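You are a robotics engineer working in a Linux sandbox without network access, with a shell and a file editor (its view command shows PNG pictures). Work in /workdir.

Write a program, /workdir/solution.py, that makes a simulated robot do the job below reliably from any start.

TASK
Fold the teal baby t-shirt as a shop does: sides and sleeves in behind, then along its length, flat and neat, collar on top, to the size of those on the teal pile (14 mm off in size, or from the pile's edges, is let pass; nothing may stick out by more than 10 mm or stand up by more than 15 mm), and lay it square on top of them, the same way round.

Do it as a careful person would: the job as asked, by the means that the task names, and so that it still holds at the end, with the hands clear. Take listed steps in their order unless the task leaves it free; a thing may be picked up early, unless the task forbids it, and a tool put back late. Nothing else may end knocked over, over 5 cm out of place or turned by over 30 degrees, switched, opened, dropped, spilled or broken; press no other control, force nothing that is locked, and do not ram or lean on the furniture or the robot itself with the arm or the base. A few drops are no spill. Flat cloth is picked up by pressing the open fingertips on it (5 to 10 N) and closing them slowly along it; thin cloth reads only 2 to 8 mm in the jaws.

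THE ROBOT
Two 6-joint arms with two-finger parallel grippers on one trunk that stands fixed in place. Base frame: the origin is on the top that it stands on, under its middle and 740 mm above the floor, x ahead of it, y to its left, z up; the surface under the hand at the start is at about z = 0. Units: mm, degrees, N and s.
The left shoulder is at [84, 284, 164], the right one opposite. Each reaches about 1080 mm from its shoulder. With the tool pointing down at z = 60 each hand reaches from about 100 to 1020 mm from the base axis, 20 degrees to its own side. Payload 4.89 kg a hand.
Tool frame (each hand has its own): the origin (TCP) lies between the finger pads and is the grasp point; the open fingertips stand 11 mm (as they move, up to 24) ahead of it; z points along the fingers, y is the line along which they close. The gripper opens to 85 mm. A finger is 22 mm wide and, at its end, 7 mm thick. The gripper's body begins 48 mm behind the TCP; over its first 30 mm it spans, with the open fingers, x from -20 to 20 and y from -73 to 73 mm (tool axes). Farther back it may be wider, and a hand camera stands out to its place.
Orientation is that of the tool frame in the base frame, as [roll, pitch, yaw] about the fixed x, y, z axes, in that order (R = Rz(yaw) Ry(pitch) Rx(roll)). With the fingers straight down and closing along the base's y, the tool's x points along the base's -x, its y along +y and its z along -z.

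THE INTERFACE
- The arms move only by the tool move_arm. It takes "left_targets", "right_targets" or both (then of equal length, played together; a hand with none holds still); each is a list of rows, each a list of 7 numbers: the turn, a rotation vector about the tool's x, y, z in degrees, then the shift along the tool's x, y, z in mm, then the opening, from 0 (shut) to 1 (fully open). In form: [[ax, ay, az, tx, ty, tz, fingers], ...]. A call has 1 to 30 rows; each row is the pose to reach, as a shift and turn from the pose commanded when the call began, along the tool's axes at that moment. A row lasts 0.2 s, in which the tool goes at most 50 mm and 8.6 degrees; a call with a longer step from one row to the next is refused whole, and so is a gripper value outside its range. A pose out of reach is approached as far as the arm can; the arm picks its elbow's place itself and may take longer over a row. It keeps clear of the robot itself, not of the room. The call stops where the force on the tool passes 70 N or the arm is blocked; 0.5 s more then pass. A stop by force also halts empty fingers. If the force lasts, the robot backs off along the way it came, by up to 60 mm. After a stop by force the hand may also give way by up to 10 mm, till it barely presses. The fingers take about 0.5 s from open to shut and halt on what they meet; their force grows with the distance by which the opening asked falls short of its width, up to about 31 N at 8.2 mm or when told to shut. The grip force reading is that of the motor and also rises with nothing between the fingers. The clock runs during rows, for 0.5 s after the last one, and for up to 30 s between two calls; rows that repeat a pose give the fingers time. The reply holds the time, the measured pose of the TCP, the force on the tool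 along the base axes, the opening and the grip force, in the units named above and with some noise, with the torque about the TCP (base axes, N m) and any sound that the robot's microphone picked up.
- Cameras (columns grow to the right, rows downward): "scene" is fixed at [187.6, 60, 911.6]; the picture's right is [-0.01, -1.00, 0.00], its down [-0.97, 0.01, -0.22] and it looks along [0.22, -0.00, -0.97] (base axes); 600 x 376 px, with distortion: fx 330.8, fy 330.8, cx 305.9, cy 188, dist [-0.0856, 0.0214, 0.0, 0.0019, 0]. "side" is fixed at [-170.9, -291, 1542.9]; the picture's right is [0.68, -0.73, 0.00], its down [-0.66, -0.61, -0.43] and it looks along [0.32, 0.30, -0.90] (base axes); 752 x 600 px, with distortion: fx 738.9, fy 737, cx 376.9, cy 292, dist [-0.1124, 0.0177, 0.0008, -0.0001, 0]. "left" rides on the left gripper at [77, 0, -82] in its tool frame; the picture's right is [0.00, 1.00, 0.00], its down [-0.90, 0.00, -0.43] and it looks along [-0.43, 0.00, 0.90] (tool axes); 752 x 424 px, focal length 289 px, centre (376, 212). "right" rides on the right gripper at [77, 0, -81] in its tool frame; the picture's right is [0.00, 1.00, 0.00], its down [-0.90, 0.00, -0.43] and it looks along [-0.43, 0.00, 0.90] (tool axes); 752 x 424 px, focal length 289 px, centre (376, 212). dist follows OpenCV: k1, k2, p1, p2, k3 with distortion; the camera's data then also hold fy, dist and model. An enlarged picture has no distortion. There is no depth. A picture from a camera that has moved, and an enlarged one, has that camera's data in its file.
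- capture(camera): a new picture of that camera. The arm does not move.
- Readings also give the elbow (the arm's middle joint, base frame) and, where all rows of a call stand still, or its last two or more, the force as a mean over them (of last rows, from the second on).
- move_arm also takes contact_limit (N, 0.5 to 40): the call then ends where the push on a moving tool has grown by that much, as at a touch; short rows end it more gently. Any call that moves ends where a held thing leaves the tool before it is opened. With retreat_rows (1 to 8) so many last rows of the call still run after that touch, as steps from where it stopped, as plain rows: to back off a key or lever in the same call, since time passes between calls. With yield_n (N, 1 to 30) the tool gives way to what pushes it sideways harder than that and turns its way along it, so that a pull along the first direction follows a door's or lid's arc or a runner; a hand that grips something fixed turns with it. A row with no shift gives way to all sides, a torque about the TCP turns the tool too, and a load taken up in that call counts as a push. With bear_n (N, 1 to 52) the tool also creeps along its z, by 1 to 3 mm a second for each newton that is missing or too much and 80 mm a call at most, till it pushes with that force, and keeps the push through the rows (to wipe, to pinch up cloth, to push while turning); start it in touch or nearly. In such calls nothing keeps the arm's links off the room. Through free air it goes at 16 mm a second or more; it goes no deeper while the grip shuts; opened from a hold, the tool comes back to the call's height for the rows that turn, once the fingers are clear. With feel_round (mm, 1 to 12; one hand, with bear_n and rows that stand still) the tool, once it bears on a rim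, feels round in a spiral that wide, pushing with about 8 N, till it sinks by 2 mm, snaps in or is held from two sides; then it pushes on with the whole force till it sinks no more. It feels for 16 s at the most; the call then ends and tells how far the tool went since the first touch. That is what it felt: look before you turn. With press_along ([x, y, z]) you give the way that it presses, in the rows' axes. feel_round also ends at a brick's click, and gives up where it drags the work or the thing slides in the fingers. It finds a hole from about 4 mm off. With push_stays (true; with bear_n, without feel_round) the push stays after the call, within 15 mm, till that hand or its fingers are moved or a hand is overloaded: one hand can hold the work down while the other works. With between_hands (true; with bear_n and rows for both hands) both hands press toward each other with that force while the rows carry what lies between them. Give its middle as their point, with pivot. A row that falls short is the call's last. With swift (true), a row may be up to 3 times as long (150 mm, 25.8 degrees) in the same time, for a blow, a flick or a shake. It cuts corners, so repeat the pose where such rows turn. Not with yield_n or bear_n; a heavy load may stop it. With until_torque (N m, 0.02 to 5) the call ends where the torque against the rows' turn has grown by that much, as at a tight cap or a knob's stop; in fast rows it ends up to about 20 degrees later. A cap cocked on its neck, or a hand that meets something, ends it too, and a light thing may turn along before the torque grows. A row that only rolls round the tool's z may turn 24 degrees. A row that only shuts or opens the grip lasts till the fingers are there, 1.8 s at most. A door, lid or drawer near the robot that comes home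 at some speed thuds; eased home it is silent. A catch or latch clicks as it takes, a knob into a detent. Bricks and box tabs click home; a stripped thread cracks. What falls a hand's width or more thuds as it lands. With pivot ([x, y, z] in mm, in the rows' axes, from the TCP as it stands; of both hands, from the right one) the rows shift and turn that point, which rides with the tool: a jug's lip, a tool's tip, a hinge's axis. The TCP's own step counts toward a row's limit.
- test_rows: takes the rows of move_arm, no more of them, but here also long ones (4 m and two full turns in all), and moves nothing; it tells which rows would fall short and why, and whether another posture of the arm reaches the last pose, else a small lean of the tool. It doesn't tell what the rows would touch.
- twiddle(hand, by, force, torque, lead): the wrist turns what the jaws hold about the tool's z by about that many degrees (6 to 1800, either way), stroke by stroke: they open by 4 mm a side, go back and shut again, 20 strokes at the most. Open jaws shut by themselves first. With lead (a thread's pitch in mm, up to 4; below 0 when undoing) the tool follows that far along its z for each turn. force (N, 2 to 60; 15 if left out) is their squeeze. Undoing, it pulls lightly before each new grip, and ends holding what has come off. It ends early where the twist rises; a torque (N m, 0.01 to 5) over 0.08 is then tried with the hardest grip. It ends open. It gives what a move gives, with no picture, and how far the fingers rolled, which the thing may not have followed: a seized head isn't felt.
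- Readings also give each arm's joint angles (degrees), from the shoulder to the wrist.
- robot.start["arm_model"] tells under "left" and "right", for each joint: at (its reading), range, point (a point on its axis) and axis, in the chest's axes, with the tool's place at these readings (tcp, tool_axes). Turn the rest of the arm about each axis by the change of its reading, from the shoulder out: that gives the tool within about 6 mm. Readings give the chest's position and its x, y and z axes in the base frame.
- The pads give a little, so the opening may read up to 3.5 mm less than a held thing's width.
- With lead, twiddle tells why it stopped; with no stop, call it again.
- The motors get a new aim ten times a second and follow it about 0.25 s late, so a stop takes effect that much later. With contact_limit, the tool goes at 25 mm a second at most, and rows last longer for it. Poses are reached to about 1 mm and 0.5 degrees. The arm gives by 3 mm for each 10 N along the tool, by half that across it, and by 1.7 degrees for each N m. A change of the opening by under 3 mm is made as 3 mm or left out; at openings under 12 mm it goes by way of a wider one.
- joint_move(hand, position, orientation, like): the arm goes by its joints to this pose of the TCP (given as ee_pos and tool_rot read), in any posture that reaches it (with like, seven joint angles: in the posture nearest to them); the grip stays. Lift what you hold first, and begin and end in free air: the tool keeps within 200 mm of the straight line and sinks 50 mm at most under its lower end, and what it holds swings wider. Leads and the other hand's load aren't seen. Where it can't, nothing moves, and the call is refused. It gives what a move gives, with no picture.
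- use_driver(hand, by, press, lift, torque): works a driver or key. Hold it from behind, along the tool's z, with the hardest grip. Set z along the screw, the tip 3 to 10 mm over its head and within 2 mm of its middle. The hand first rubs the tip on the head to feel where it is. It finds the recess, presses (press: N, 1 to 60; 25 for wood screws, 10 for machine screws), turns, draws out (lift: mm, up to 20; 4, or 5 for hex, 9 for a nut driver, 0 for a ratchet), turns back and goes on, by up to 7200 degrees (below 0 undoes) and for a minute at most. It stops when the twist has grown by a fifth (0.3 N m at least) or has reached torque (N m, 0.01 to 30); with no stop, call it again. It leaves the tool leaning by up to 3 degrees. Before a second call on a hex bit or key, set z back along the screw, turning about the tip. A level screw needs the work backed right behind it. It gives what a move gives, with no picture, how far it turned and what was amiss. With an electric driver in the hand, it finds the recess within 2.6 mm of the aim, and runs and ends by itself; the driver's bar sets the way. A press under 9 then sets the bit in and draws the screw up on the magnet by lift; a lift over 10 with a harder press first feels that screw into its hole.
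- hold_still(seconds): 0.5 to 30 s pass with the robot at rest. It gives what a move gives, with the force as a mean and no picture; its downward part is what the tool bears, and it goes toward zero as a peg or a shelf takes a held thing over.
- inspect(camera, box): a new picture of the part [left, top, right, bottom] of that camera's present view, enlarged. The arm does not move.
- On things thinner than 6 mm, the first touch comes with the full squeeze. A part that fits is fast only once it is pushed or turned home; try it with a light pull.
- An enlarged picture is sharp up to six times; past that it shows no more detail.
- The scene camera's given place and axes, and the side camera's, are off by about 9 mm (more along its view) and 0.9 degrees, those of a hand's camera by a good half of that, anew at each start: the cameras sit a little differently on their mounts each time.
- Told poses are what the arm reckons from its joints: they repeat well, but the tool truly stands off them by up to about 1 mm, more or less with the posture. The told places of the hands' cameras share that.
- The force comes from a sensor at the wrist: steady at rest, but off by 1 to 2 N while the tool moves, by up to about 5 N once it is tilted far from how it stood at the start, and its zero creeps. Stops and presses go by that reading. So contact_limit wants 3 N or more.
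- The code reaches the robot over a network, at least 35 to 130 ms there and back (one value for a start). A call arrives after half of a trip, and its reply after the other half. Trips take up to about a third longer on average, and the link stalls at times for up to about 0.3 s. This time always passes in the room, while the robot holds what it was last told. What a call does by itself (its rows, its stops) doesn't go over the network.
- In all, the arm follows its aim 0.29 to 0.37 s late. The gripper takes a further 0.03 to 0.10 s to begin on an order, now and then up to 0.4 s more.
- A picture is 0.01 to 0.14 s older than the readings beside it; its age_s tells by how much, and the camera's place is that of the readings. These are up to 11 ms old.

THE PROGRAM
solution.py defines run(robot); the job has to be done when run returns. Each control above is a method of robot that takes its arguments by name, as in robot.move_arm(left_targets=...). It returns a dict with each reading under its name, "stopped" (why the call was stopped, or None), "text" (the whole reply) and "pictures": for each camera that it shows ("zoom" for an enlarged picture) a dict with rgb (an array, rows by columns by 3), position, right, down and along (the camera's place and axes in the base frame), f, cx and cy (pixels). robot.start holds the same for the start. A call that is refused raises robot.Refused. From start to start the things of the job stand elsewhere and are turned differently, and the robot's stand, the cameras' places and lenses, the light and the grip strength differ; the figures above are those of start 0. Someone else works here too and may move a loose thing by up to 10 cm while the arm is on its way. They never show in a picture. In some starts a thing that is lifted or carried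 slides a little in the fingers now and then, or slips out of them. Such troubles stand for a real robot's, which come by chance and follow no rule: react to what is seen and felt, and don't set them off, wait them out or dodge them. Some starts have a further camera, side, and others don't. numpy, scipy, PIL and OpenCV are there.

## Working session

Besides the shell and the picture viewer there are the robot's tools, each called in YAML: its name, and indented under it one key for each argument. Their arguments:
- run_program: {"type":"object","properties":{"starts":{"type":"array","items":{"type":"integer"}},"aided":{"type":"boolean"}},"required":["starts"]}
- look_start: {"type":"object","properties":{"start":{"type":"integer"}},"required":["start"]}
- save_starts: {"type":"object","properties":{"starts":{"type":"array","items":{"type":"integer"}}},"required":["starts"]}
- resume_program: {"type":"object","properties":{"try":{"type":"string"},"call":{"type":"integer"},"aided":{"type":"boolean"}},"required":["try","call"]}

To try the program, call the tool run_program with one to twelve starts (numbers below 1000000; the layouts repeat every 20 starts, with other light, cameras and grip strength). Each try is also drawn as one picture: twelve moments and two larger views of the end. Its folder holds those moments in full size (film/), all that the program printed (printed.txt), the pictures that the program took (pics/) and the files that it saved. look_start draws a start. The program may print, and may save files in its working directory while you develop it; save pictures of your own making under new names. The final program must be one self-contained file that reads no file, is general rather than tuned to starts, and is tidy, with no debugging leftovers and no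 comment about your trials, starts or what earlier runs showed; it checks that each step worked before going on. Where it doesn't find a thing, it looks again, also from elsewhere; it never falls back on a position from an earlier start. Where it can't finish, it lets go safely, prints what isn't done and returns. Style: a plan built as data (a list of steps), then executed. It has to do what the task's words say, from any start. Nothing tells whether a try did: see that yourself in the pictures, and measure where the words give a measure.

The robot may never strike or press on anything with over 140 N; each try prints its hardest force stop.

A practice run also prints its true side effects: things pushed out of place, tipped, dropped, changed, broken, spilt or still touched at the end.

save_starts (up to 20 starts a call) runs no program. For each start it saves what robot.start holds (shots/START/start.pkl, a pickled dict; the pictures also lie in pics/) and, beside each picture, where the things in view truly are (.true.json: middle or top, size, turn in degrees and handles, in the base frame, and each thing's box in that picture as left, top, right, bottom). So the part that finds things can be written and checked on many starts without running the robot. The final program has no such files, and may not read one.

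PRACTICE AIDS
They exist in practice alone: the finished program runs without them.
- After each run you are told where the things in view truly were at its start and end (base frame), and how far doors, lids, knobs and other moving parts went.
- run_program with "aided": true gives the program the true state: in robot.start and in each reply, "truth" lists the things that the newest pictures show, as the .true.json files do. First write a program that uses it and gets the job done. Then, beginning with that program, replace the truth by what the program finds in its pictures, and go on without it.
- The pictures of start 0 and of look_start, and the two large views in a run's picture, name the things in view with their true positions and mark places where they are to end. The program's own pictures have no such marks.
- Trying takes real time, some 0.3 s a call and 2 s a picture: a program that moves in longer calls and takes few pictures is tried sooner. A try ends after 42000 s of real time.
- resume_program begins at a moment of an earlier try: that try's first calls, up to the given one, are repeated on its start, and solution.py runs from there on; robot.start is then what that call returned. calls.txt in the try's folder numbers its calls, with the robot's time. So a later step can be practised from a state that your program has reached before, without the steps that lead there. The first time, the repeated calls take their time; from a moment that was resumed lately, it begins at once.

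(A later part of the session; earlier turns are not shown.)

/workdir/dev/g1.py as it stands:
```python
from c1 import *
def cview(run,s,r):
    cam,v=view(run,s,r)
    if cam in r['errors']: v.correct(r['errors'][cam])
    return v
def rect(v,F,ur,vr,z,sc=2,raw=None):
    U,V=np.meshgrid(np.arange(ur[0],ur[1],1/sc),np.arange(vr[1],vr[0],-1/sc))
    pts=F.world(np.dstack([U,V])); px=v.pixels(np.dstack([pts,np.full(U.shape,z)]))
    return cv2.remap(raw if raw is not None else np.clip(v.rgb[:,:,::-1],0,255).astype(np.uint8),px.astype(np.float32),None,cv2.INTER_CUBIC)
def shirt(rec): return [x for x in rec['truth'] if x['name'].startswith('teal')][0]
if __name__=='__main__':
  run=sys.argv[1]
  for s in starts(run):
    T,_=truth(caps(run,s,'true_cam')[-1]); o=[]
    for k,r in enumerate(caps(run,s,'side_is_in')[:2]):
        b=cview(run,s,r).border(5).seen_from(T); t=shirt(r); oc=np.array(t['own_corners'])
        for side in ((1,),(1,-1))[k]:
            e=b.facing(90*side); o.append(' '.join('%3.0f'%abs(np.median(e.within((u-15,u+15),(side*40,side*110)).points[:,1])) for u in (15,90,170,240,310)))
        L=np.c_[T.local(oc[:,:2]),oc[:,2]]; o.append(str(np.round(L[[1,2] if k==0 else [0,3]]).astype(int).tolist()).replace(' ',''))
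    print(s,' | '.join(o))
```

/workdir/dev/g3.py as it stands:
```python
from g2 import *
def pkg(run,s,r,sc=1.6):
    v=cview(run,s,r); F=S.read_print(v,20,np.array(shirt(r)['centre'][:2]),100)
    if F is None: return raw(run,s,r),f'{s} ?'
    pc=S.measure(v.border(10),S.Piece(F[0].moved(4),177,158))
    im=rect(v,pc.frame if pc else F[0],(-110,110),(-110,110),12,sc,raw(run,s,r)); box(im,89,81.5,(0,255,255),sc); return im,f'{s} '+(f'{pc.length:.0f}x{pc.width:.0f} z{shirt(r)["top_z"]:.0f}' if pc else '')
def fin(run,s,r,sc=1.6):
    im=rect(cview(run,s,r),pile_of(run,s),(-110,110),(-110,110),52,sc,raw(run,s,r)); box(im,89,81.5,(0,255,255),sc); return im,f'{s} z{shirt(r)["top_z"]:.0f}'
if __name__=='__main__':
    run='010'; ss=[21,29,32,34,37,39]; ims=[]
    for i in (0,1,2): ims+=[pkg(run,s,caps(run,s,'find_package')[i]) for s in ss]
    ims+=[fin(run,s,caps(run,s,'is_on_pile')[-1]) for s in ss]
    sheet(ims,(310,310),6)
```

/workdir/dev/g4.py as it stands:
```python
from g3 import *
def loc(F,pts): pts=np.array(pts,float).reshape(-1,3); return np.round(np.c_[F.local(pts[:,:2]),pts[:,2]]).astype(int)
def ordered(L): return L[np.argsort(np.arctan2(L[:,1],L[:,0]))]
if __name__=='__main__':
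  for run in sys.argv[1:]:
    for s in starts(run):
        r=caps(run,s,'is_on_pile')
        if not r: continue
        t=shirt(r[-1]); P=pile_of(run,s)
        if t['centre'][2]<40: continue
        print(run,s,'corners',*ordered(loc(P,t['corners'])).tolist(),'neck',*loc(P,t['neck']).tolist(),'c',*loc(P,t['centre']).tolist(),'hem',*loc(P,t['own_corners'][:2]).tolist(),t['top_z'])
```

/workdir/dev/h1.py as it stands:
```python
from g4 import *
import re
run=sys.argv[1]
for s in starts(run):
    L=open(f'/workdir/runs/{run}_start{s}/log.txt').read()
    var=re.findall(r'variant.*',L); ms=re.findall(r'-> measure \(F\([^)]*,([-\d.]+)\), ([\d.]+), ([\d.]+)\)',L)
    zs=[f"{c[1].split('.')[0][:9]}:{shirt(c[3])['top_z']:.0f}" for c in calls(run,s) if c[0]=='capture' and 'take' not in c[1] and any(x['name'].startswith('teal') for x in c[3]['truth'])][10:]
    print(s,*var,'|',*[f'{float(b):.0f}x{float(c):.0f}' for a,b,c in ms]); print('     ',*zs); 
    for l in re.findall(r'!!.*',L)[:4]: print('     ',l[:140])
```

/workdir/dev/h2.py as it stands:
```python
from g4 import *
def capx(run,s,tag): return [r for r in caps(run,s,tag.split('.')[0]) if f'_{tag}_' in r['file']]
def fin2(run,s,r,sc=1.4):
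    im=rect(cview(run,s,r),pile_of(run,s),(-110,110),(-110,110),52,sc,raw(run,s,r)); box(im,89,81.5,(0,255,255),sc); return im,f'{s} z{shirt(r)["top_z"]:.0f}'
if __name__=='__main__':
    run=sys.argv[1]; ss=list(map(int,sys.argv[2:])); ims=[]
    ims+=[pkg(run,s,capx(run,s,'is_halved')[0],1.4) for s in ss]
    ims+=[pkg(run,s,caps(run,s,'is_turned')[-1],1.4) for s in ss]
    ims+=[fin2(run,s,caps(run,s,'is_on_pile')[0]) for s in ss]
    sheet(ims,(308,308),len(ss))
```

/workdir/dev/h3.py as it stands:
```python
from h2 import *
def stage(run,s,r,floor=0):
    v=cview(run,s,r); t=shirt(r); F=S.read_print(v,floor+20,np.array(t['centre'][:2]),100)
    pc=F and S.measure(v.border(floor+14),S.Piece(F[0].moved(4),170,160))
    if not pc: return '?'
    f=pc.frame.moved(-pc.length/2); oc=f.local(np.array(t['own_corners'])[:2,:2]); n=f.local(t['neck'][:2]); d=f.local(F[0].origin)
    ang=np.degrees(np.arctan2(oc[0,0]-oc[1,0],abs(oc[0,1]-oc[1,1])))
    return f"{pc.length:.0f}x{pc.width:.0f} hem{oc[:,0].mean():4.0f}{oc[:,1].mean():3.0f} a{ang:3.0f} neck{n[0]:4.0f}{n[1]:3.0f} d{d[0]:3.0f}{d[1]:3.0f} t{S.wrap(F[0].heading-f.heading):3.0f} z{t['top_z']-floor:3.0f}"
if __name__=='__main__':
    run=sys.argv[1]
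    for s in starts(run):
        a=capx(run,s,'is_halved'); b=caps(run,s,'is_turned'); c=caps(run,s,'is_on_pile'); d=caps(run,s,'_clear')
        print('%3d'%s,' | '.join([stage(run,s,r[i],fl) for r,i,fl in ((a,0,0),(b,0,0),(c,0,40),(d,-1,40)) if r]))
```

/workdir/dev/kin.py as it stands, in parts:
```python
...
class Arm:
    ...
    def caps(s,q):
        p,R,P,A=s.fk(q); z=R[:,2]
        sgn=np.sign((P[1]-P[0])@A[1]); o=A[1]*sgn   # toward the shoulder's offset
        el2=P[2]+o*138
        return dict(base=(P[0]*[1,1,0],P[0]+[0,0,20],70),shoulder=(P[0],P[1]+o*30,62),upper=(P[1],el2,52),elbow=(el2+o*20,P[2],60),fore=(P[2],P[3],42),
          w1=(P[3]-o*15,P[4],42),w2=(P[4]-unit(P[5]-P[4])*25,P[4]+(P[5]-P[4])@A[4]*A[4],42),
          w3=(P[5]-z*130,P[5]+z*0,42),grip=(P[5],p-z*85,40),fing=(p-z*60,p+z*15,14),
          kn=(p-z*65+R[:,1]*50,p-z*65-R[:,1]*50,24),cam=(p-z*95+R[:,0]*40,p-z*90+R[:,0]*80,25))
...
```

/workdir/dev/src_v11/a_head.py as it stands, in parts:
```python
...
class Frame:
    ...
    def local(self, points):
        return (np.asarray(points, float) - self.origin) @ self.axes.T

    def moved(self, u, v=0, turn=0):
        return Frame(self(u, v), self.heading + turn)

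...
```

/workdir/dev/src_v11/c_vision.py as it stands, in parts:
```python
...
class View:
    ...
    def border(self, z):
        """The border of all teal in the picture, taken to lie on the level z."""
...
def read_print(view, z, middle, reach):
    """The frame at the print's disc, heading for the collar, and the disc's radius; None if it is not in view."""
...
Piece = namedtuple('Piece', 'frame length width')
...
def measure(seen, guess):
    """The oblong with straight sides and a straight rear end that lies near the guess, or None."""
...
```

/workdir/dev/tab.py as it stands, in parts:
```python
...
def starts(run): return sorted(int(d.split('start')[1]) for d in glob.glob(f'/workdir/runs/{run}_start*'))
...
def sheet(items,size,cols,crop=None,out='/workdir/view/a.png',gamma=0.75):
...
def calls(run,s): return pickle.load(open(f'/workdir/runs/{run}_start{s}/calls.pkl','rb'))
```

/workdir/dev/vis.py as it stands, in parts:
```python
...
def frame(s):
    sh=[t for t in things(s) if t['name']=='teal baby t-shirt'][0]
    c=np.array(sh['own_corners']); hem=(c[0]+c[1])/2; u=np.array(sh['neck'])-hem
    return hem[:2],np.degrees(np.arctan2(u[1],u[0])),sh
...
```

```bash
cd /workdir/dev; export OMP_NUM_THREADS=1; python h1.py 012 | cut -c1-240; python h3.py 012; python g1.py 012; python g4.py 012
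```

```text
42 variant 54 | 355x152 167x155 167x156 168x158 170x154 168x160 167x161
      side_is_i:19 side_is_i:28 is_halved:36 is_turned:35 is_presse:32 lay_on_pi:32 lay_on_pi:239 is_on_pil:71 is_presse:71
46 variant 54 | 354x152 168x161 170x161 170x161 168x153 180x174
      side_is_i:28 side_is_i:28 is_halved:38 is_turned:35 is_presse:31 lay_on_pi:31 lay_on_pi:223 is_on_pil:90 is_on_pil:59 is_on_pil:59 is_on_pil:59 is_on_pil:59 is_on_pil:59 is_on_pil:59
      !! let_go Trouble('stopped in row 2 (left hand): the arm was blocked (arm near the other arm); the commanded pose is now the measured one')
      !! let_go Trouble('the shirt is not to be made out')
      !! let_go Trouble('the shirt is not to be made out')
      !! let_go None
51 variant 54 | 354x152 164x160 167x158 167x160 170x160 174x167 173x168 173x168 173x168
      side_is_i:26 side_is_i:28 is_halved:45 is_turned:42 is_presse:31 lay_on_pi:31 lay_on_pi:224 is_on_pil:77 is_presse:71 is_presse:72 is_presse:72
      !! let_go Trouble('stopped in row 2 (right hand): the force on the tool passed its limit at 108 N (the readings are from after the stop); th
      !! let_go Trouble('stopped in row 2 (right hand): the force on the tool passed its limit at 104 N (the readings are from after the stop); th
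      !! let_go Trouble('the right hand cannot reach its place')
      !! let_go None
56 variant 54 | 354x148 166x152 167x153 168x154 169x155 171x156 170x157
      side_is_i:20 side_is_i:26 is_halved:39 is_turned:33 is_presse:32 lay_on_pi:32 lay_on_pi:244 is_on_pil:71 is_presse:70
62 variant 28 | 354x154 167x161 169x163 171x163 170x154 168x164 168x165
      side_is_i:24 side_is_i:30 is_halved:35 is_turned:33 is_presse:30 lay_on_pi:30 lay_on_pi:239 is_on_pil:71 is_presse:69
66 variant 28 | 354x150 166x158 167x159 168x160 170x154 170x163 169x164
      side_is_i:24 side_is_i:30 is_halved:35 is_turned:33 is_presse:31 lay_on_pi:31 lay_on_pi:242 is_on_pil:75 is_presse:72
71 variant 28 | 355x149 166x156 168x156 168x158 170x156 174x160 172x161 172x160 170x160
      side_is_i:20 side_is_i:28 is_halved:37 is_turned:35 is_presse:27 lay_on_pi:27 lay_on_pi:239 is_on_pil:70 is_presse:71 is_presse:71 is_presse:73
      !! let_go Trouble('stopped in row 2 (right hand): the force on the tool passed its limit at 91 N (the readings are from after the stop); the
      !! let_go Trouble('stopped in row 2 (right hand): the force on the tool passed its limit at 103 N (the readings are from after the stop); th
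      !! let_go Trouble('stopped in row 2 (right hand): the force on the tool passed its limit at 86 N (the readings are from after the stop); the
      !! let_go None
76 variant 28 | 354x152 165x156 165x156 167x157 170x155 170x159 170x160
      side_is_i:18 side_is_i:31 is_halved:39 is_turned:38 is_presse:27 lay_on_pi:27 lay_on_pi:240 is_on_pil:71 is_presse:70
82 variant 40 | 354x150 166x154 167x154 167x156 170x155 169x158 168x159
      side_is_i:22 side_is_i:26 is_halved:40 is_turned:39 is_presse:29 lay_on_pi:29 lay_on_pi:242 is_on_pil:73 is_presse:73
86 variant 40 | 354x154 170x160 169x158 170x159 169x154 176x164 177x164
      side_is_i:26 side_is_i:29 is_halved:37 is_turned:36 is_presse:34 lay_on_pi:34 lay_on_pi:245 is_on_pil:79 is_presse:75
91 variant 40 | 354x151 166x158 168x158 168x159 170x156 175x160 174x160
      side_is_i:17 side_is_i:27 is_halved:36 is_turned:35 is_presse:30 lay_on_pi:30 lay_on_pi:240 is_on_pil:72 is_presse:71
96 variant 40 | 354x149 162x151 167x152 168x153 169x154 169x155 168x154
      side_is_i:17 side_is_i:25 is_halved:35 is_turned:31 is_presse:30 lay_on_pi:30 lay_on_pi:246 is_on_pil:72 is_presse:71
 42 167x155 hem 156 -1 a -1 neck 160  1 d 75 -1 t -2 z 36 | 167x156 hem 156 -0 a  1 neck 159  2 d 76 -1 t -0 z 35 | 168x160 hem 168 -5 a  6 neck 153  5 d 71 -1 t -4 z 31
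 46 168x161 hem 155 -4 a  6 neck 159 -2 d 77 -3 t -2 z 38 | 170x161 hem 159 -9 a 11 neck 158  2 d 76 -4 t -0 z 35 | 181x176 hem 118-62 a-44 neck 153-14 d 76 -2 t-12 z 50
 51 164x160 hem 157 -7 a -3 neck 147 -2 d 74 -5 t -1 z 45 | 167x158 hem 159 -8 a  1 neck 152 -1 d 75 -4 t  1 z 42 | 174x166 hem 165-12 a 14 neck 151 -1 d 71 -4 t -3 z 37
 56 166x152 hem 164 -0 a  2 neck 146  3 d 72 -1 t -1 z 39 | 167x153 hem 163 -3 a  4 neck 152  4 d 72 -1 t -0 z 33 | 172x157 hem 172 -5 a  7 neck 148  0 d 67 -2 t -5 z 31
 62 167x161 hem 156 -5 a  4 neck 152  7 d 78  2 t -1 z 35 | 169x163 hem 159 -6 a  6 neck 157  9 d 77  1 t  2 z 33 | 168x165 hem 161 -9 a 20 neck 152  3 d 73  3 t -3 z 31
 66 166x158 hem 157 -5 a  4 neck 157 -5 d 74 -3 t -0 z 35 | 167x159 hem 159 -6 a  5 neck 154  2 d 73 -3 t  1 z 33 | 171x164 hem 164 -8 a 19 neck 150  2 d 69 -2 t -4 z 35
 71 166x156 hem 160 -5 a 10 neck 157 -1 d 74 -2 t -2 z 37 | 168x156 hem 158 -6 a 11 neck 154  1 d 74 -1 t  0 z 35 | 173x160 hem 166 -7 a 14 neck 156  4 d 74  1 t -6 z 30
 76 165x156 hem 162 -0 a  2 neck 153 -0 d 70 -4 t -2 z 39 | 165x156 hem 163 -1 a  3 neck 147  2 d 70 -3 t  0 z 38 | 169x159 hem 169 -2 a  5 neck 150  2 d 69 -2 t -4 z 31
 82 166x154 hem 156 -1 a  1 neck 155 -5 d 73 -7 t -3 z 40 | 167x154 hem 159 -2 a  4 neck 156 -2 d 75 -6 t -3 z 39 | 168x157 hem 168 -2 a  8 neck 152  0 d 72 -5 t -4 z 33
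 86 170x161 hem 153 -6 a  5 neck 161  4 d 79  1 t -1 z 37 | 169x158 hem 155 -6 a  5 neck 157  8 d 77 -1 t -0 z 36 | 177x166 hem 155-13 a 49 neck 148  4 d 66  3 t -7 z 39
 91 166x158 hem 158 -0 a -1 neck 154  2 d 77  0 t -2 z 36 | 168x158 hem 160 -2 a  1 neck 159  3 d 77  1 t  1 z 35 | 175x160 hem 172 -5 a  5 neck 156  5 d 72  2 t  0 z 32
 96 162x151 hem 155 -1 a  2 neck 144  2 d 78 -1 t -3 z 35 | 167x152 hem 158  1 a  4 neck 157  0 d 79 -1 t -3 z 31 | 170x156 hem 167 -4 a 11 neck 150  1 d 73 -0 t -6 z 32
42  76  77  78  78  76 | [[6,22,15],[261,-50,14]] |  76  76  75  74  71 |  76  77  76  76  77 | [[4,-26,11],[258,38,19]]
46  73  76  78  80  78 | [[7,17,15],[257,-33,19]] |  73  74  76  77  74 |  75  77  75  74  73 | [[2,-25,11],[256,42,20]]
51  72  74  76  77  76 | [[3,21,13],[256,-39,19]] |  71  72  73  73  71 |  76  79  79  79  79 | [[4,-25,11],[260,32,20]]
56  78  79  79  79  77 | [[5,27,10],[260,-49,16]] |  77  77  75  73  70 |  67  70  72  73  76 | [[0,-18,14],[263,37,18]]
62  74  78  81  81  79 | [[9,20,14],[258,-33,16]] |  74  76  79  79  76 |  75  76  75  74  74 | [[4,-25,10],[257,38,23]]
66  75  77  79  81  80 | [[6,21,15],[258,-38,17]] |  73  74  75  75  73 |  73  75  74  73  72 | [[5,-22,10],[256,41,22]]
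71  72  75  76  76  75 | [[7,17,14],[264,-52,12]] |  70  72  72  72  70 |  77  78  76  76  77 | [[1,-29,11],[266,46,16]]
76  76  77  77  78  76 | [[6,25,10],[261,-51,11]] |  76  76  75  75  73 |  76  77  75  73  73 | [[3,-27,11],[257,38,23]]
82  73  75  76  76  74 | [[7,18,15],[262,-51,17]] |  73  74  73  72  69 |  72  76  76  75  78 | [[3,-22,10],[259,37,18]]
86  73  76  78  79  79 | [[8,22,11],[256,-34,17]] |  74  75  75  74  71 |  75  78  78  78  78 | [[3,-24,10],[258,36,18]]
91  75  77  77  78  77 | [[2,26,11],[263,-49,10]] |  78  77  75  73  70 |  74  75  75  75  77 | [[2,-26,11],[265,49,17]]
96  75  77  78  80  79 | [[7,20,15],[264,-48,10]] |  74  75  74  73  71 |  74  74  74  74  76 | [[2,-23,10],[259,44,18]]
012 42 corners [-87, -73, 50] [80, -88, 46] [90, 68, 44] [-73, 70, 51] neck [69, 2, 46] c [-8, -3, 51] hem [87, 23, 51] [80, -39, 51] 71.0
012 51 corners [-88, -79, 51] [69, -93, 57] [81, 49, 42] [-75, 67, 55] neck [64, -3, 47] c [-9, -8, 53] hem [85, 19, 53] [72, -46, 49] 77.0
012 56 corners [-81, -74, 43] [88, -81, 41] [89, 73, 48] [-78, 69, 43] neck [65, 2, 47] c [-6, -2, 51] hem [92, 26, 51] [86, -32, 50] 71.0
012 62 corners [-73, -87, 55] [83, -77, 52] [81, 70, 40] [-86, 61, 45] neck [69, 7, 47] c [-6, -5, 51] hem [86, 27, 50] [71, -35, 51] 71.0
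012 66 corners [-78, -82, 49] [78, -77, 60] [87, 68, 37] [-80, 66, 55] neck [67, 4, 46] c [-5, -5, 53] hem [89, 25, 50] [74, -34, 49] 75.0
012 71 corners [-80, -83, 41] [79, -80, 48] [79, 68, 42] [-82, 59, 51] neck [68, 6, 47] c [-9, -6, 51] hem [84, 24, 50] [75, -33, 52] 70.0
012 76 corners [-85, -73, 60] [79, -77, 51] [78, 78, 47] [-86, 72, 46] neck [63, 5, 46] c [-11, 2, 51] hem [84, 34, 51] [79, -30, 50] 71.0
012 82 corners [-83, -75, 51] [79, -80, 42] [88, 71, 41] [-76, 68, 53] neck [68, 0, 47] c [-6, -2, 51] hem [88, 26, 50] [81, -30, 53] 73.0
012 86 corners [-69, -90, 50] [67, -65, 70] [95, 64, 34] [-77, 68, 49] neck [67, 14, 58] c [-2, -5, 54] hem [95, 21, 48] [58, -26, 52] 79.0
012 91 corners [-81, -77, 49] [87, -82, 46] [87, 74, 42] [-79, 65, 47] neck [69, 6, 46] c [-5, -4, 51] hem [87, 27, 50] [85, -34, 51] 72.0
012 96 corners [-80, -73, 49] [87, -78, 51] [92, 70, 43] [-66, 69, 56] neck [72, 1, 48] c [1, -4, 53] hem [94, 23, 49] [84, -31, 53] 72.0
```

```bash
cd /workdir/dev; export OMP_NUM_THREADS=1; grep -n "" ../runs/012_start51/log.txt | sed -n '/lay_on_pile.lower/,$p' | cut -c1-230 | head -70; python - <<'E'
from g4 import *
for s in (51,71,91):
  for i,c in enumerate(calls('012',s)):
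    t=c[3].get('text','')
    ex=[l for l in t.split('\n') if not l.startswith(('t:','left_','right_','chest','left joints','right joints'))]
    if ex and c[0]!='capture' and i>70: print(s,i+1,c[1],' / '.join(ex)[:330])
E
```

```text
51 78 lay_on_pile._lower2 every row is in reach
51 79 lay_on_pile._lower2 every row is in reach
51 80 lay_on_pile._lower2 right hand would fall short: row 1, 2 (row 1: the arm would meet the robot's body; short by 22.0 mm and 9.0 degrees; no clear posture reaches the last pose from here; it does with the tool turned by [-3.0, -15.0, -1.0] degrees about the base axes)
51 85 flatten.pat right hand out of reach, approached as far as the arm can: row 12 (row 12: the arm would meet the robot's body; short by 12.0 mm and 1.0 degrees)
51 86 flatten.pat right hand out of reach, approached as far as the arm can: row 1 (row 1: the arm would meet the robot's body; short by 13.0 mm and 0.0 degrees)
51 92 flatten.pat stops so far: 1, the hardest at 108 N / stopped in row 2 (right hand): the force on the tool passed its limit at 108 N (the readings are from after the stop); the commanded pose is now the measured one
51 93 _let2.let_go right hand out of reach, approached as far as the arm can: row 4 (row 4: the arm would meet the robot's body; short by 8.0 mm and 0.0 degrees) / stops so far: 2, the hardest at 108 N / stopped in row 5 (right hand): the arm was blocked (arm near the robot's body); the commanded pose is now the measured one
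51 94 is_pressed.is_halved stops so far: 2, the hardest at 108 N
51 96 flatten.pat right hand out of reach, approached as far as the arm can: row 12 (row 12: the arm would meet the robot's body; short by 14.0 mm and 2.0 degrees) / stops so far: 2, the hardest at 108 N
51 97 flatten.pat right hand out of reach, approached as far as the arm can: row 1 (row 1: the arm would meet the robot's body; short by 12.0 mm and 1.0 degrees) / stops so far: 2, the hardest at 108 N
51 98 pat.press stops so far: 2, the hardest at 108 N
51 99 pat.press stops so far: 2, the hardest at 108 N
51 100 pat.press stops so far: 2, the hardest at 108 N
51 101 pat.press stops so far: 2, the hardest at 108 N
51 102 pat.press stops so far: 2, the hardest at 108 N
51 103 flatten.pat stops so far: 3, the hardest at 108 N / stopped in row 2 (right hand): the force on the tool passed its limit at 104 N (the readings are from after the stop); the commanded pose is now the measured one
51 104 _let2.let_go right hand out of reach, approached as far as the arm can: row 4 (row 4: the arm would meet the robot's body; short by 8.0 mm and 0.0 degrees) / stops so far: 4, the hardest at 108 N / stopped in row 5 (right hand): the arm was blocked (arm near the robot's body); the commanded pose is now the measured one
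51 105 is_pressed.is_halved stops so far: 4, the hardest at 108 N
51 107 flatten.pat right hand out of reach, approached as far as the arm can: row 12 (row 12: the arm would meet the robot's body; short by 17.0 mm and 2.0 degrees) / stops so far: 4, the hardest at 108 N
51 108 _let2.let_go right hand out of reach, approached as far as the arm can: row 4 (row 4: the arm would meet the robot's body; short by 5.0 mm and 0.0 degrees) / stops so far: 4, the hardest at 108 N
51 109 is_pressed.is_halved stops so far: 4, the hardest at 108 N
51 111 _let2.let_go stops so far: 4, the hardest at 108 N
71 78 lay_on_pile._lower2 every row is in reach
71 79 lay_on_pile._lower2 every row is in reach
71 80 lay_on_pile._lower2 right hand would fall short: row 1, 2 (row 1: the arm would meet the robot's body; short by 24.0 mm and 10.0 degrees; no clear posture reaches the last pose from here; it does with the tool turned by [-3.0, -15.0, -1.0] degrees about the base axes)
71 85 flatten.pat right hand out of reach, approached as far as the arm can: row 12 (row 12: the arm would meet the robot's body; short by 10.0 mm and 1.0 degrees)
71 86 flatten.pat right hand out of reach, approached as far as the arm can: row 1 (row 1: the arm would meet the robot's body; short by 11.0 mm and 0.0 degrees)
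71 92 flatten.pat stops so far: 1, the hardest at 91 N / stopped in row 2 (right hand): the force on the tool passed its limit at 91 N (the readings are from after the stop); the commanded pose is now the measured one
71 93 _let2.let_go right hand out of reach, approached as far as the arm can: row 4 (row 4: the arm would meet the robot's body; short by 6.0 mm and 0.0 degrees) / stops so far: 1, the hardest at 91 N
71 94 is_pressed.is_halved stops so far: 1, the hardest at 91 N
71 96 flatten.pat right hand out of reach, approached as far as the arm can: row 12 (row 12: the arm would meet the robot's body; short by 12.0 mm and 1.0 degrees) / stops so far: 1, the hardest at 91 N
71 97 flatten.pat right hand out of reach, approached as far as the arm can: row 1 (row 1: the arm would meet the robot's body; short by 11.0 mm and 0.0 degrees) / stops so far: 1, the hardest at 91 N
71 98 pat.press stops so far: 1, the hardest at 91 N
71 99 pat.press stops so far: 1, the hardest at 91 N
71 100 pat.press stops so far: 1, the hardest at 91 N
71 101 pat.press stops so far: 1, the hardest at 91 N
71 102 pat.press stops so far: 1, the hardest at 91 N
71 103 flatten.pat stops so far: 2, the hardest at 103 N / stopped in row 2 (right hand): the force on the tool passed its limit at 103 N (the readings are from after the stop); the commanded pose is now the measured one
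71 104 _let2.let_go right hand out of reach, approached as far as the arm can: row 4 (row 4: the arm would meet the robot's body; short by 10.0 mm and 1.0 degrees) / stops so far: 3, the hardest at 103 N / stopped in row 5 (right hand): the arm was blocked (arm near the robot's body); the commanded pose is now the measured one
71 105 is_pressed.is_halved stops so far: 3, the hardest at 103 N
71 107 flatten.pat right hand out of reach, approached as far as the arm can: row 12 (row 12: the arm would meet the robot's body; short by 14.0 mm and 2.0 degrees) / stops so far: 3, the hardest at 103 N
71 108 flatten.pat right hand out of reach, approached as far as the arm can: row 1 (row 1: the arm would meet the robot's body; short by 13.0 mm and 1.0 degrees) / stops so far: 3, the hardest at 103 N
71 109 pat.press stops so far: 3, the hardest at 103 N
71 110 pat.press stops so far: 3, the hardest at 103 N
71 111 pat.press stops so far: 3, the hardest at 103 N
71 112 pat.press stops so far: 3, the hardest at 103 N
71 113 pat.press stops so far: 3, the hardest at 103 N
71 114 flatten.pat stops so far: 4, the hardest at 103 N / stopped in row 2 (right hand): the force on the tool passed its limit at 86 N (the readings are from after the stop); the commanded pose is now the measured one
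71 115 _let2.let_go right hand out of reach, approached as far as the arm can: row 4 (row 4: the arm would meet the robot's body; short by 14.0 mm and 1.0 degrees) / stops so far: 5, the hardest at 103 N / stopped in row 5 (right hand): the arm was blocked (arm near the robot's body); the commanded pose is now the measured one
71 116 is_pressed.is_halved stops so far: 5, the hardest at 103 N
71 118 _let2.let_go stops so far: 5, the hardest at 103 N
91 79 lay_on_pile._lower2 every row is in reach
91 80 lay_on_pile._lower2 every row is in reach
91 81 lay_on_pile._lower2 right hand would fall short: row 1, 2 (row 1: the arm would meet the robot's body; short by 21.0 mm and 9.0 degrees; no clear posture reaches the last pose from here; it does with the tool turned by [-3.0, -15.0, -1.0] degrees about the base axes)
91 86 flatten.pat right hand out of reach, approached as far as the arm can: row 12 (row 12: the arm would meet the robot's body; short by 6.0 mm and 1.0 degrees)
91 87 flatten.pat right hand out of reach, approached as far as the arm can: row 1 (row 1: the arm would meet the robot's body; short by 10.0 mm and 0.0 degrees)
```

```bash
cd /workdir/dev; export OMP_NUM_THREADS=1; grep -a -A200 "^\[82 " ../runs/012_start51/log.txt | cut -c1-200 | head -48; grep -a "^test" ../runs/012_start51/log.txt | cut -c1-300
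```

```text
[82 lay_on_pile.release] t=152.9 wall=3317 rows=7 stop=None
     l [254.2, -152.5, 138.8] [-172.1, 14.9, 78.5] F [0.6, -0.8, 0.0] w 44.5 q [51.7, 16.7, 0.0, 105.1, 125.3, 73.5, -50.3]
     r [222.7, -282.9, 139.4] [172.2, -4.6, -102.0] F [0.5, 0.1, -0.3] w 44.5 q [4.3, -39.2, 0.0, 143.9, 95.9, 92.2, -73.3]
[83 is_on_pile.is_halved] t=156.3 wall=3329 rows=13 stop=None
     l [329.3, 299.7, 212.0] [-179.8, -0.1, 135.0] F [0.7, -0.5, -0.5] w 84.7 q [-3.0, -31.4, 0.0, 132.1, 100.4, 89.9, -48.0]
     r [279.6, -152.8, 193.4] [179.9, -12.6, -90.1] F [0.4, 0.2, -0.3] w 85.1 q [35.3, -14.1, 0.0, 124.0, 102.5, 100.1, -53.9]
<84 is_on_pile.is_halved right> [{'centre': [179.0, -217.0, 53.0], 'top_z': 77.0, 'own_corners': [[276.0, -209.0, 53.0], [251.0, -270.0, 49.0], [180.0, -185.0, 57.0], [199.0, -228.0, 46.0]], 'lies_ope
  -> read_print (F(171.1,-217.2,-11.7), 36.9)
  -> measure (F(187.2,-215.9,-8.6), 174.2, 167.1)
  -> carry_out None
[85 flatten.pat] t=160.6 wall=3344 rows=13 stop=None
     l [246.6, -162.7, 105.1] [180.0, 4.8, 78.7] F [0.5, -0.8, -0.2] w 23.9 q [58.3, 21.3, 0.0, 102.8, 127.6, 86.7, -42.9]
     r [223.9, -279.6, 113.0] [-179.7, 4.0, -100.6] F [0.3, 0.3, 0.2] w 23.9 q [-3.7, -51.7, 0.0, 152.6, 101.6, 86.0, -83.1]
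[86 flatten.pat] t=161.7 wall=3347 rows=3 stop=None
     l [246.8, -162.8, 95.8] [-180.0, 4.8, 78.2] F [0.5, -0.5, 0.3] w 23.9 q [58.2, 22.1, 0.0, 103.3, 128.8, 86.7, -43.4]
     r [223.8, -279.6, 113.0] [-179.7, 4.0, -100.7] F [0.2, 0.1, 0.3] w 23.9 q [-3.8, -51.8, 0.0, 152.6, 101.6, 86.0, -83.1]
[87 pat.press] t=163.3 wall=3387 rows=4 stop=None
     l [246.0, -164.7, 80.0] [-180.0, 4.8, 78.2] F [1.4, -0.8, 0.3] w 23.9 q [58.4, 23.6, 0.0, 103.9, 130.9, 86.7, -43.3]
     r [223.8, -278.7, 100.5] [-179.8, 4.0, -100.7] F [0.1, 0.0, 0.0] w 23.9 q [-3.3, -50.6, 0.0, 154.4, 104.4, 86.0, -82.7]
[88 pat.press] t=164.9 wall=3450 rows=4 stop=None
     l [246.4, -166.0, 69.9] [-179.9, 4.9, 78.1] F [0.7, 1.7, 9.6] w 24.3 q [58.4, 24.5, 0.0, 104.3, 132.3, 86.5, -43.4]
     r [224.2, -277.9, 88.2] [-179.7, 4.0, -100.7] F [0.4, -0.2, 0.2] w 23.9 q [-3.0, -49.3, 0.0, 156.0, 107.5, 86.1, -82.3]
[89 pat.press] t=166.5 wall=3521 rows=4 stop=None
     l [246.4, -166.0, 69.9] [-179.9, 5.0, 78.2] F [0.4, 1.6, 9.7] w 24.3 q [58.3, 24.6, 0.0, 104.3, 132.3, 86.5, -43.4]
     r [224.5, -276.9, 75.9] [-179.7, 4.0, -100.6] F [0.4, 0.0, 1.2] w 23.9 q [-2.8, -47.7, 0.0, 157.7, 110.8, 86.1, -82.1]
[90 pat.press] t=168.0 wall=3600 rows=4 stop=None
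     l [246.4, -166.1, 69.9] [-179.9, 5.0, 78.2] F [0.4, 1.5, 9.8] w 24.3 q [58.3, 24.6, 0.0, 104.3, 132.3, 86.5, -43.4]
     r [224.9, -277.3, 72.0] [-179.8, 4.0, -100.6] F [-0.2, -0.7, 6.1] w 24.3 q [-2.8, -47.0, 0.0, 158.2, 111.9, 86.1, -82.1]
[91 pat.press] t=169.0 wall=3637 rows=1 stop=None
     l [244.9, -164.8, 69.9] [-180.0, 5.2, 78.3] F [1.1, -3.4, 9.5] w 24.3 q [58.4, 24.3, 0.0, 104.8, 132.9, 86.4, -43.2]
     r [223.7, -287.0, 71.3] [179.3, 4.1, -102.9] F [23.6, 16.6, 2.2] w 23.2 q [-6.8, -49.4, 0.0, 158.4, 108.7, 85.9, -84.0]
[92 flatten.pat] t=170.2 wall=3671 rows=2 stop=stopped in row 2 (right hand): the force on the tool passed its limit at 108 N (the readings are from after the stop); the commanded pose is now the meas
     l [244.5, -161.9, 82.4] [-180.0, 4.8, 78.2] F [0.8, -0.7, -0.4] w 23.9 q [58.4, 23.0, 0.0, 104.3, 130.8, 86.7, -43.3]
     r [225.3, -291.4, 77.4] [179.4, 3.3, -102.8] F [13.4, -7.5, 2.4] w 22.8 q [-7.0, -49.6, 0.0, 157.4, 107.6, 86.7, -84.2]
  !! let_go Trouble('stopped in row 2 (right hand): the force on the tool passed its limit at 108 N (the readings are from after the stop); the commanded pose is now the measured one')
[93 _let2.let_go] t=171.7 wall=3696 rows=5 stop=stopped in row 5 (right hand): the arm was blocked (arm near the robot's body); the commanded pose is now the measured one
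     l [244.6, -160.2, 153.3] [179.8, 4.8, 78.2] F [-0.1, -0.8, -0.7] w 30.0 q [58.4, 17.5, 0.0, 100.0, 121.2, 86.8, -43.3]
     r [223.1, -290.9, 152.0] [179.8, 3.9, -102.4] F [0.5, -0.1, 0.1] w 29.6 q [-8.0, -55.1, 0.0, 147.1, 92.1, 86.1, -85.7]
[94 is_pressed.is_halved] t=175.1 wall=3705 rows=13 stop=None
     l [329.3, 299.5, 208.9] [179.9, 0.2, 135.1] F [0.6, -0.7, -0.2] w 85.1 q [-3.0, -31.6, 0.0, 132.7, 101.3, 89.9, -47.9]
     r [279.7, -157.3, 193.8] [179.9, -12.6, -90.0] F [0.2, -0.1, -0.3] w 85.1 q [34.7, -14.7, 0.0, 124.4, 102.4, 100.2, -54.6]
<95 is_pressed.is_halved right> 
  -> read_print (F(173.5,-219.7,-12.5), 37.0)
  -> measure (F(187.7,-217.5,-8.2), 173.3, 167.9)
[96 flatten.pat] t=178.5 wall=3715 rows=13 stop=None
     l [246.4, -166.6, 107.5] [-179.7, 4.9, 77.2] F [1.8, -0.8, 0.2] w 23.6 q [58.3, 21.6, 0.0, 101.9, 126.7, 86.4, -44.4]
     r [225.5, -281.6, 113.2] [-179.6, 4.0, -101.3] F [0.3, 0.2, 0.0] w 24.3 q [-4.3, -51.9, 0.0, 152.6, 101.7, 86.1, -83.0]
[97 flatten.pat] t=180.4 wall=3721 rows=3 stop=None
test (22, 38) 0 {'stopped': None, 'every row is in reach': ''}
test (22, 38) 15 {'stopped': None, 'every row is in reach': ''}
test (0, 0) 0 {'stopped': None, 'right hand would fall short': "row 1, 2 (row 1: the arm would meet the robot's body; short by 22.0 mm and 9.0 degrees; no clear posture reaches the last pose from here; it does with the tool turned by [-3.0, -15.0, -1.0] degrees about the base axes)"}
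```

```bash
cd /workdir/dev; export OMP_NUM_THREADS=1; grep -a -A200 "^\[68 " ../runs/012_start46/log.txt | cut -c1-200 | head -64;  python - <<'E'
from g4 import *
for s in starts('012'):
  o=[]
  for i,c in enumerate(calls('012',s)):
    t=c[3].get('text','')
    ex=[l for l in t.split('\n') if not l.startswith(('t:','left_','right_','chest','left joints','right joints'))]
    if ex and c[0]=='move_arm' and s%20!=11: print(s,i+1,c[1],' / '.join(ex)[:330])
    if c[0]=='move_arm' and (c[1]=='take.press' and len(c[2].get('left_targets') or c[2].get('right_targets'))>4 or 'lift' in c[1] or 'bring' in c[1] or 'lower' in c[1]): o.append(f"{c[1].split('.')[1][:2]} {c[3]['left_grip_width']:.1f}/{c[3]['right_grip_width']:.1f}")
  print(s,*o)
E
```

```text
42 pr 4.8/2.7 pr 3.2/2.4 pr 3.6/2.4 pr 8.8/9.2 li 8.3/8.8 br 8.0/8.8 lo 8.0/8.8
46 92 lay_on_pile.lift stops so far: 1 / stopped in row 2 (left hand): the arm was blocked (arm near the other arm); the commanded pose is now the measured one
46 93 lay_on_pile.bring stops so far: 1
46 97 _lower2.lower stops so far: 1
46 98 lay_on_pile.release stops so far: 1
46 99 _let2.let_go stops so far: 1
46 100 is_on_pile.is_halved stops so far: 1
46 102 is_on_pile.is_halved stops so far: 1
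46 104 is_on_pile.is_halved stops so far: 1
46 106 _let2.let_go stops so far: 1
46 107 is_on_pile.is_halved stops so far: 1
46 109 is_on_pile.is_halved stops so far: 1
46 111 is_on_pile.is_halved stops so far: 1
46 113 _let2.let_go stops so far: 1
46 114 _let2.let_go stops so far: 1
46 pr 2.4/2.4 pr 2.4/2.4 pr 2.7/2.4 pr 5.1/6.9 li 4.8/6.9 br 4.8/6.9 lo 4.8/6.9 pr 4.5/7.5 li 4.5/7.5 br 3.9/7.2 lo 3.9/7.2
51 pr 2.3/2.3 pr 1.9/2.3 pr 3.4/4.2 pr 4.6/7.6 li 4.2/7.2 br 4.2/7.2 lo 4.2/6.8
56 pr 3.1/2.4 pr 2.4/4.3 pr 4.1/4.1 pr 7.7/7.9 li 7.2/7.9 br 6.7/7.7 lo 6.7/7.7
62 pr 1.9/2.3 pr 2.3/2.3 pr 3.0/2.7 pr 7.2/7.6 li 6.8/7.2 br 6.8/7.2 lo 6.8/7.2
66 pr 2.7/2.4 pr 2.4/2.4 pr 2.7/2.1 pr 7.2/8.1 li 6.9/7.5 br 6.9/7.5 lo 6.9/7.5
71 pr 3.3/2.9 pr 3.3/2.4 pr 2.9/3.3 pr 6.8/8.8 li 6.4/8.4 br 6.4/8.4 lo 6.4/8.4
76 pr 3.6/2.3 pr 2.3/2.9 pr 3.1/3.9 pr 8.3/8.8 li 8.1/8.1 br 8.1/8.1 lo 7.5/8.1
82 pr 4.8/2.4 pr 2.4/2.4 pr 3.1/2.9 pr 7.7/8.4 li 7.2/8.4 br 7.2/8.4 lo 7.2/8.4
86 pr 2.4/1.9 pr 2.4/2.4 pr 3.1/2.4 pr 7.2/6.7 li 6.5/6.0 br 6.5/6.0 lo 6.5/6.0
91 pr 4.8/2.3 pr 5.3/2.3 pr 3.2/3.2 pr 8.1/9.7 li 7.6/8.7 br 7.1/8.7 lo 7.1/8.7
96 pr 4.8/3.2 pr 3.2/2.4 pr 3.2/2.4 pr 8.8/8.4 li 8.4/8.0 br 8.4/7.6 lo 8.0/7.6
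```

```bash
cd /workdir/dev; export OMP_NUM_THREADS=1; cat > h4.py <<'E'
from h2 import *
def stagepics(run,ss,which,sc=1.15):
    ims=[]
    for s in ss:
        if which=='half': r=capx(run,s,'is_halved')[0]
        elif which=='pat': r=caps(run,s,'is_pressed')[0]
        elif which=='pile': r=(caps(run,s,'is_on_pile') or [None])[0]
        else: r=[x for x in caps(run,s,'.is_halved')][-1]
        ims.append((np.zeros((10,10,3),np.uint8),str(s)) if r is None else pkg(run,s,r,sc) if which in('half','pat') else fin2(run,s,r,sc))
    return ims
if __name__=='__main__':
    run=sys.argv[1]; ss=list(map(int,sys.argv[3:])); ims=[]
    for w in sys.argv[2].split(','):
        ims+=stagepics(run,ss,w)
    sheet(ims,(253,253),6)
E
python h4.py 012 pat,pile 62 82 42 66 86 46 71 91 51 76 96 56
```

```text
(no output)
```

View /workdir/view/a.png

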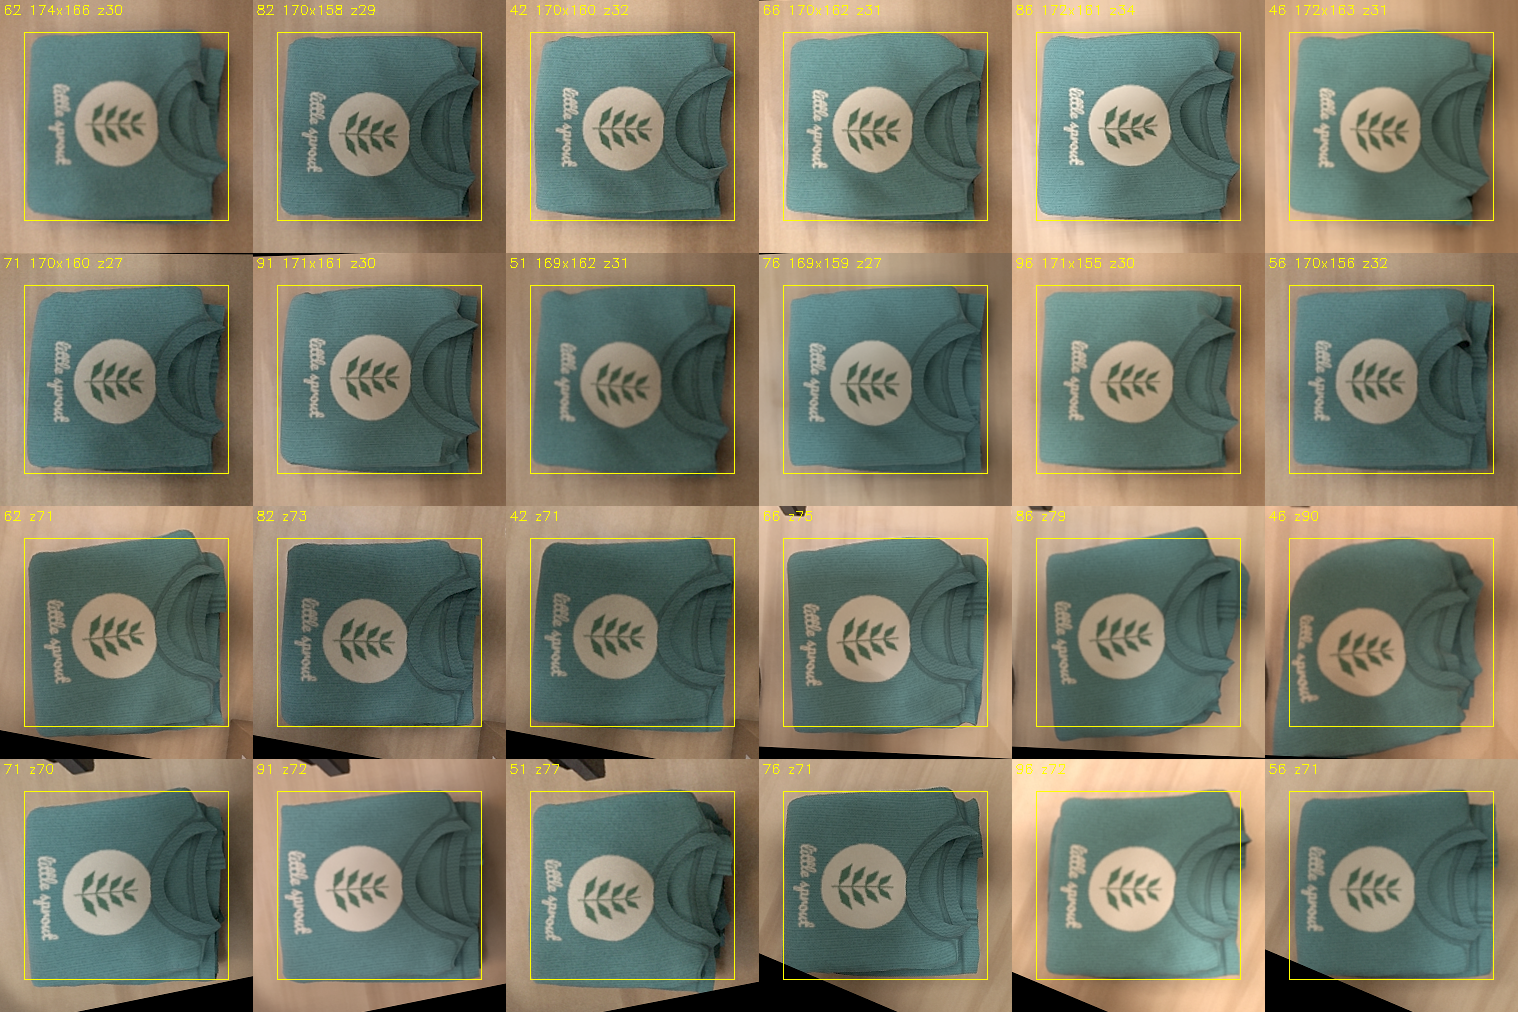

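```bash
cd /workdir/dev; export OMP_NUM_THREADS=1; python - <<'E'
from h2 import *
run='012'; ims=[]
for s in (46,51,86,42):
    r=caps(run,s,'is_pressed')[0]; v=cview(run,s,r)
    F=S.read_print(v,20,np.array(shirt(r)['centre'][:2]),100); pc=S.measure(v.border(14),S.Piece(F[0].moved(4),170,160))
    tk=[c for c in calls(run,s) if c[0]=='move_arm' and c[1]=='lay_on_pile.take'][1][3]
    sc=3.0
    row=[]
    for rr in (r,)+tuple(caps(run,s,'lay_on_pile.take')[:1]):
        im=rect(cview(run,s,rr),pc.frame,(0,120),(-100,100),10,sc,raw(run,s,rr))
        for h in S.HANDS:
            R=S.Rotation.from_euler('xyz',tk[h+'_tool_rot'],degrees=True); w=tk[h+'_grip_width']
            for sd in (1,-1):
                q=np.array([tk[h+'_ee_pos']+R.apply([x,sd*y,20]) for x,y in ((-11,w/2),(11,w/2),(11,w/2+7),(-11,w/2+7))])[:,:2]
                l=pc.frame.local(q); cv2.polylines(im,[np.c_[l[:,0]*sc,(100-l[:,1])*sc].astype(np.int32)],True,(0,0,255),1)
        row.append((im,str(s)))
    ims.append(row)
sheet([r[0] for r in ims]+[r[1] for r in ims],(360,600),4)
E
```

```text
(no output)
```

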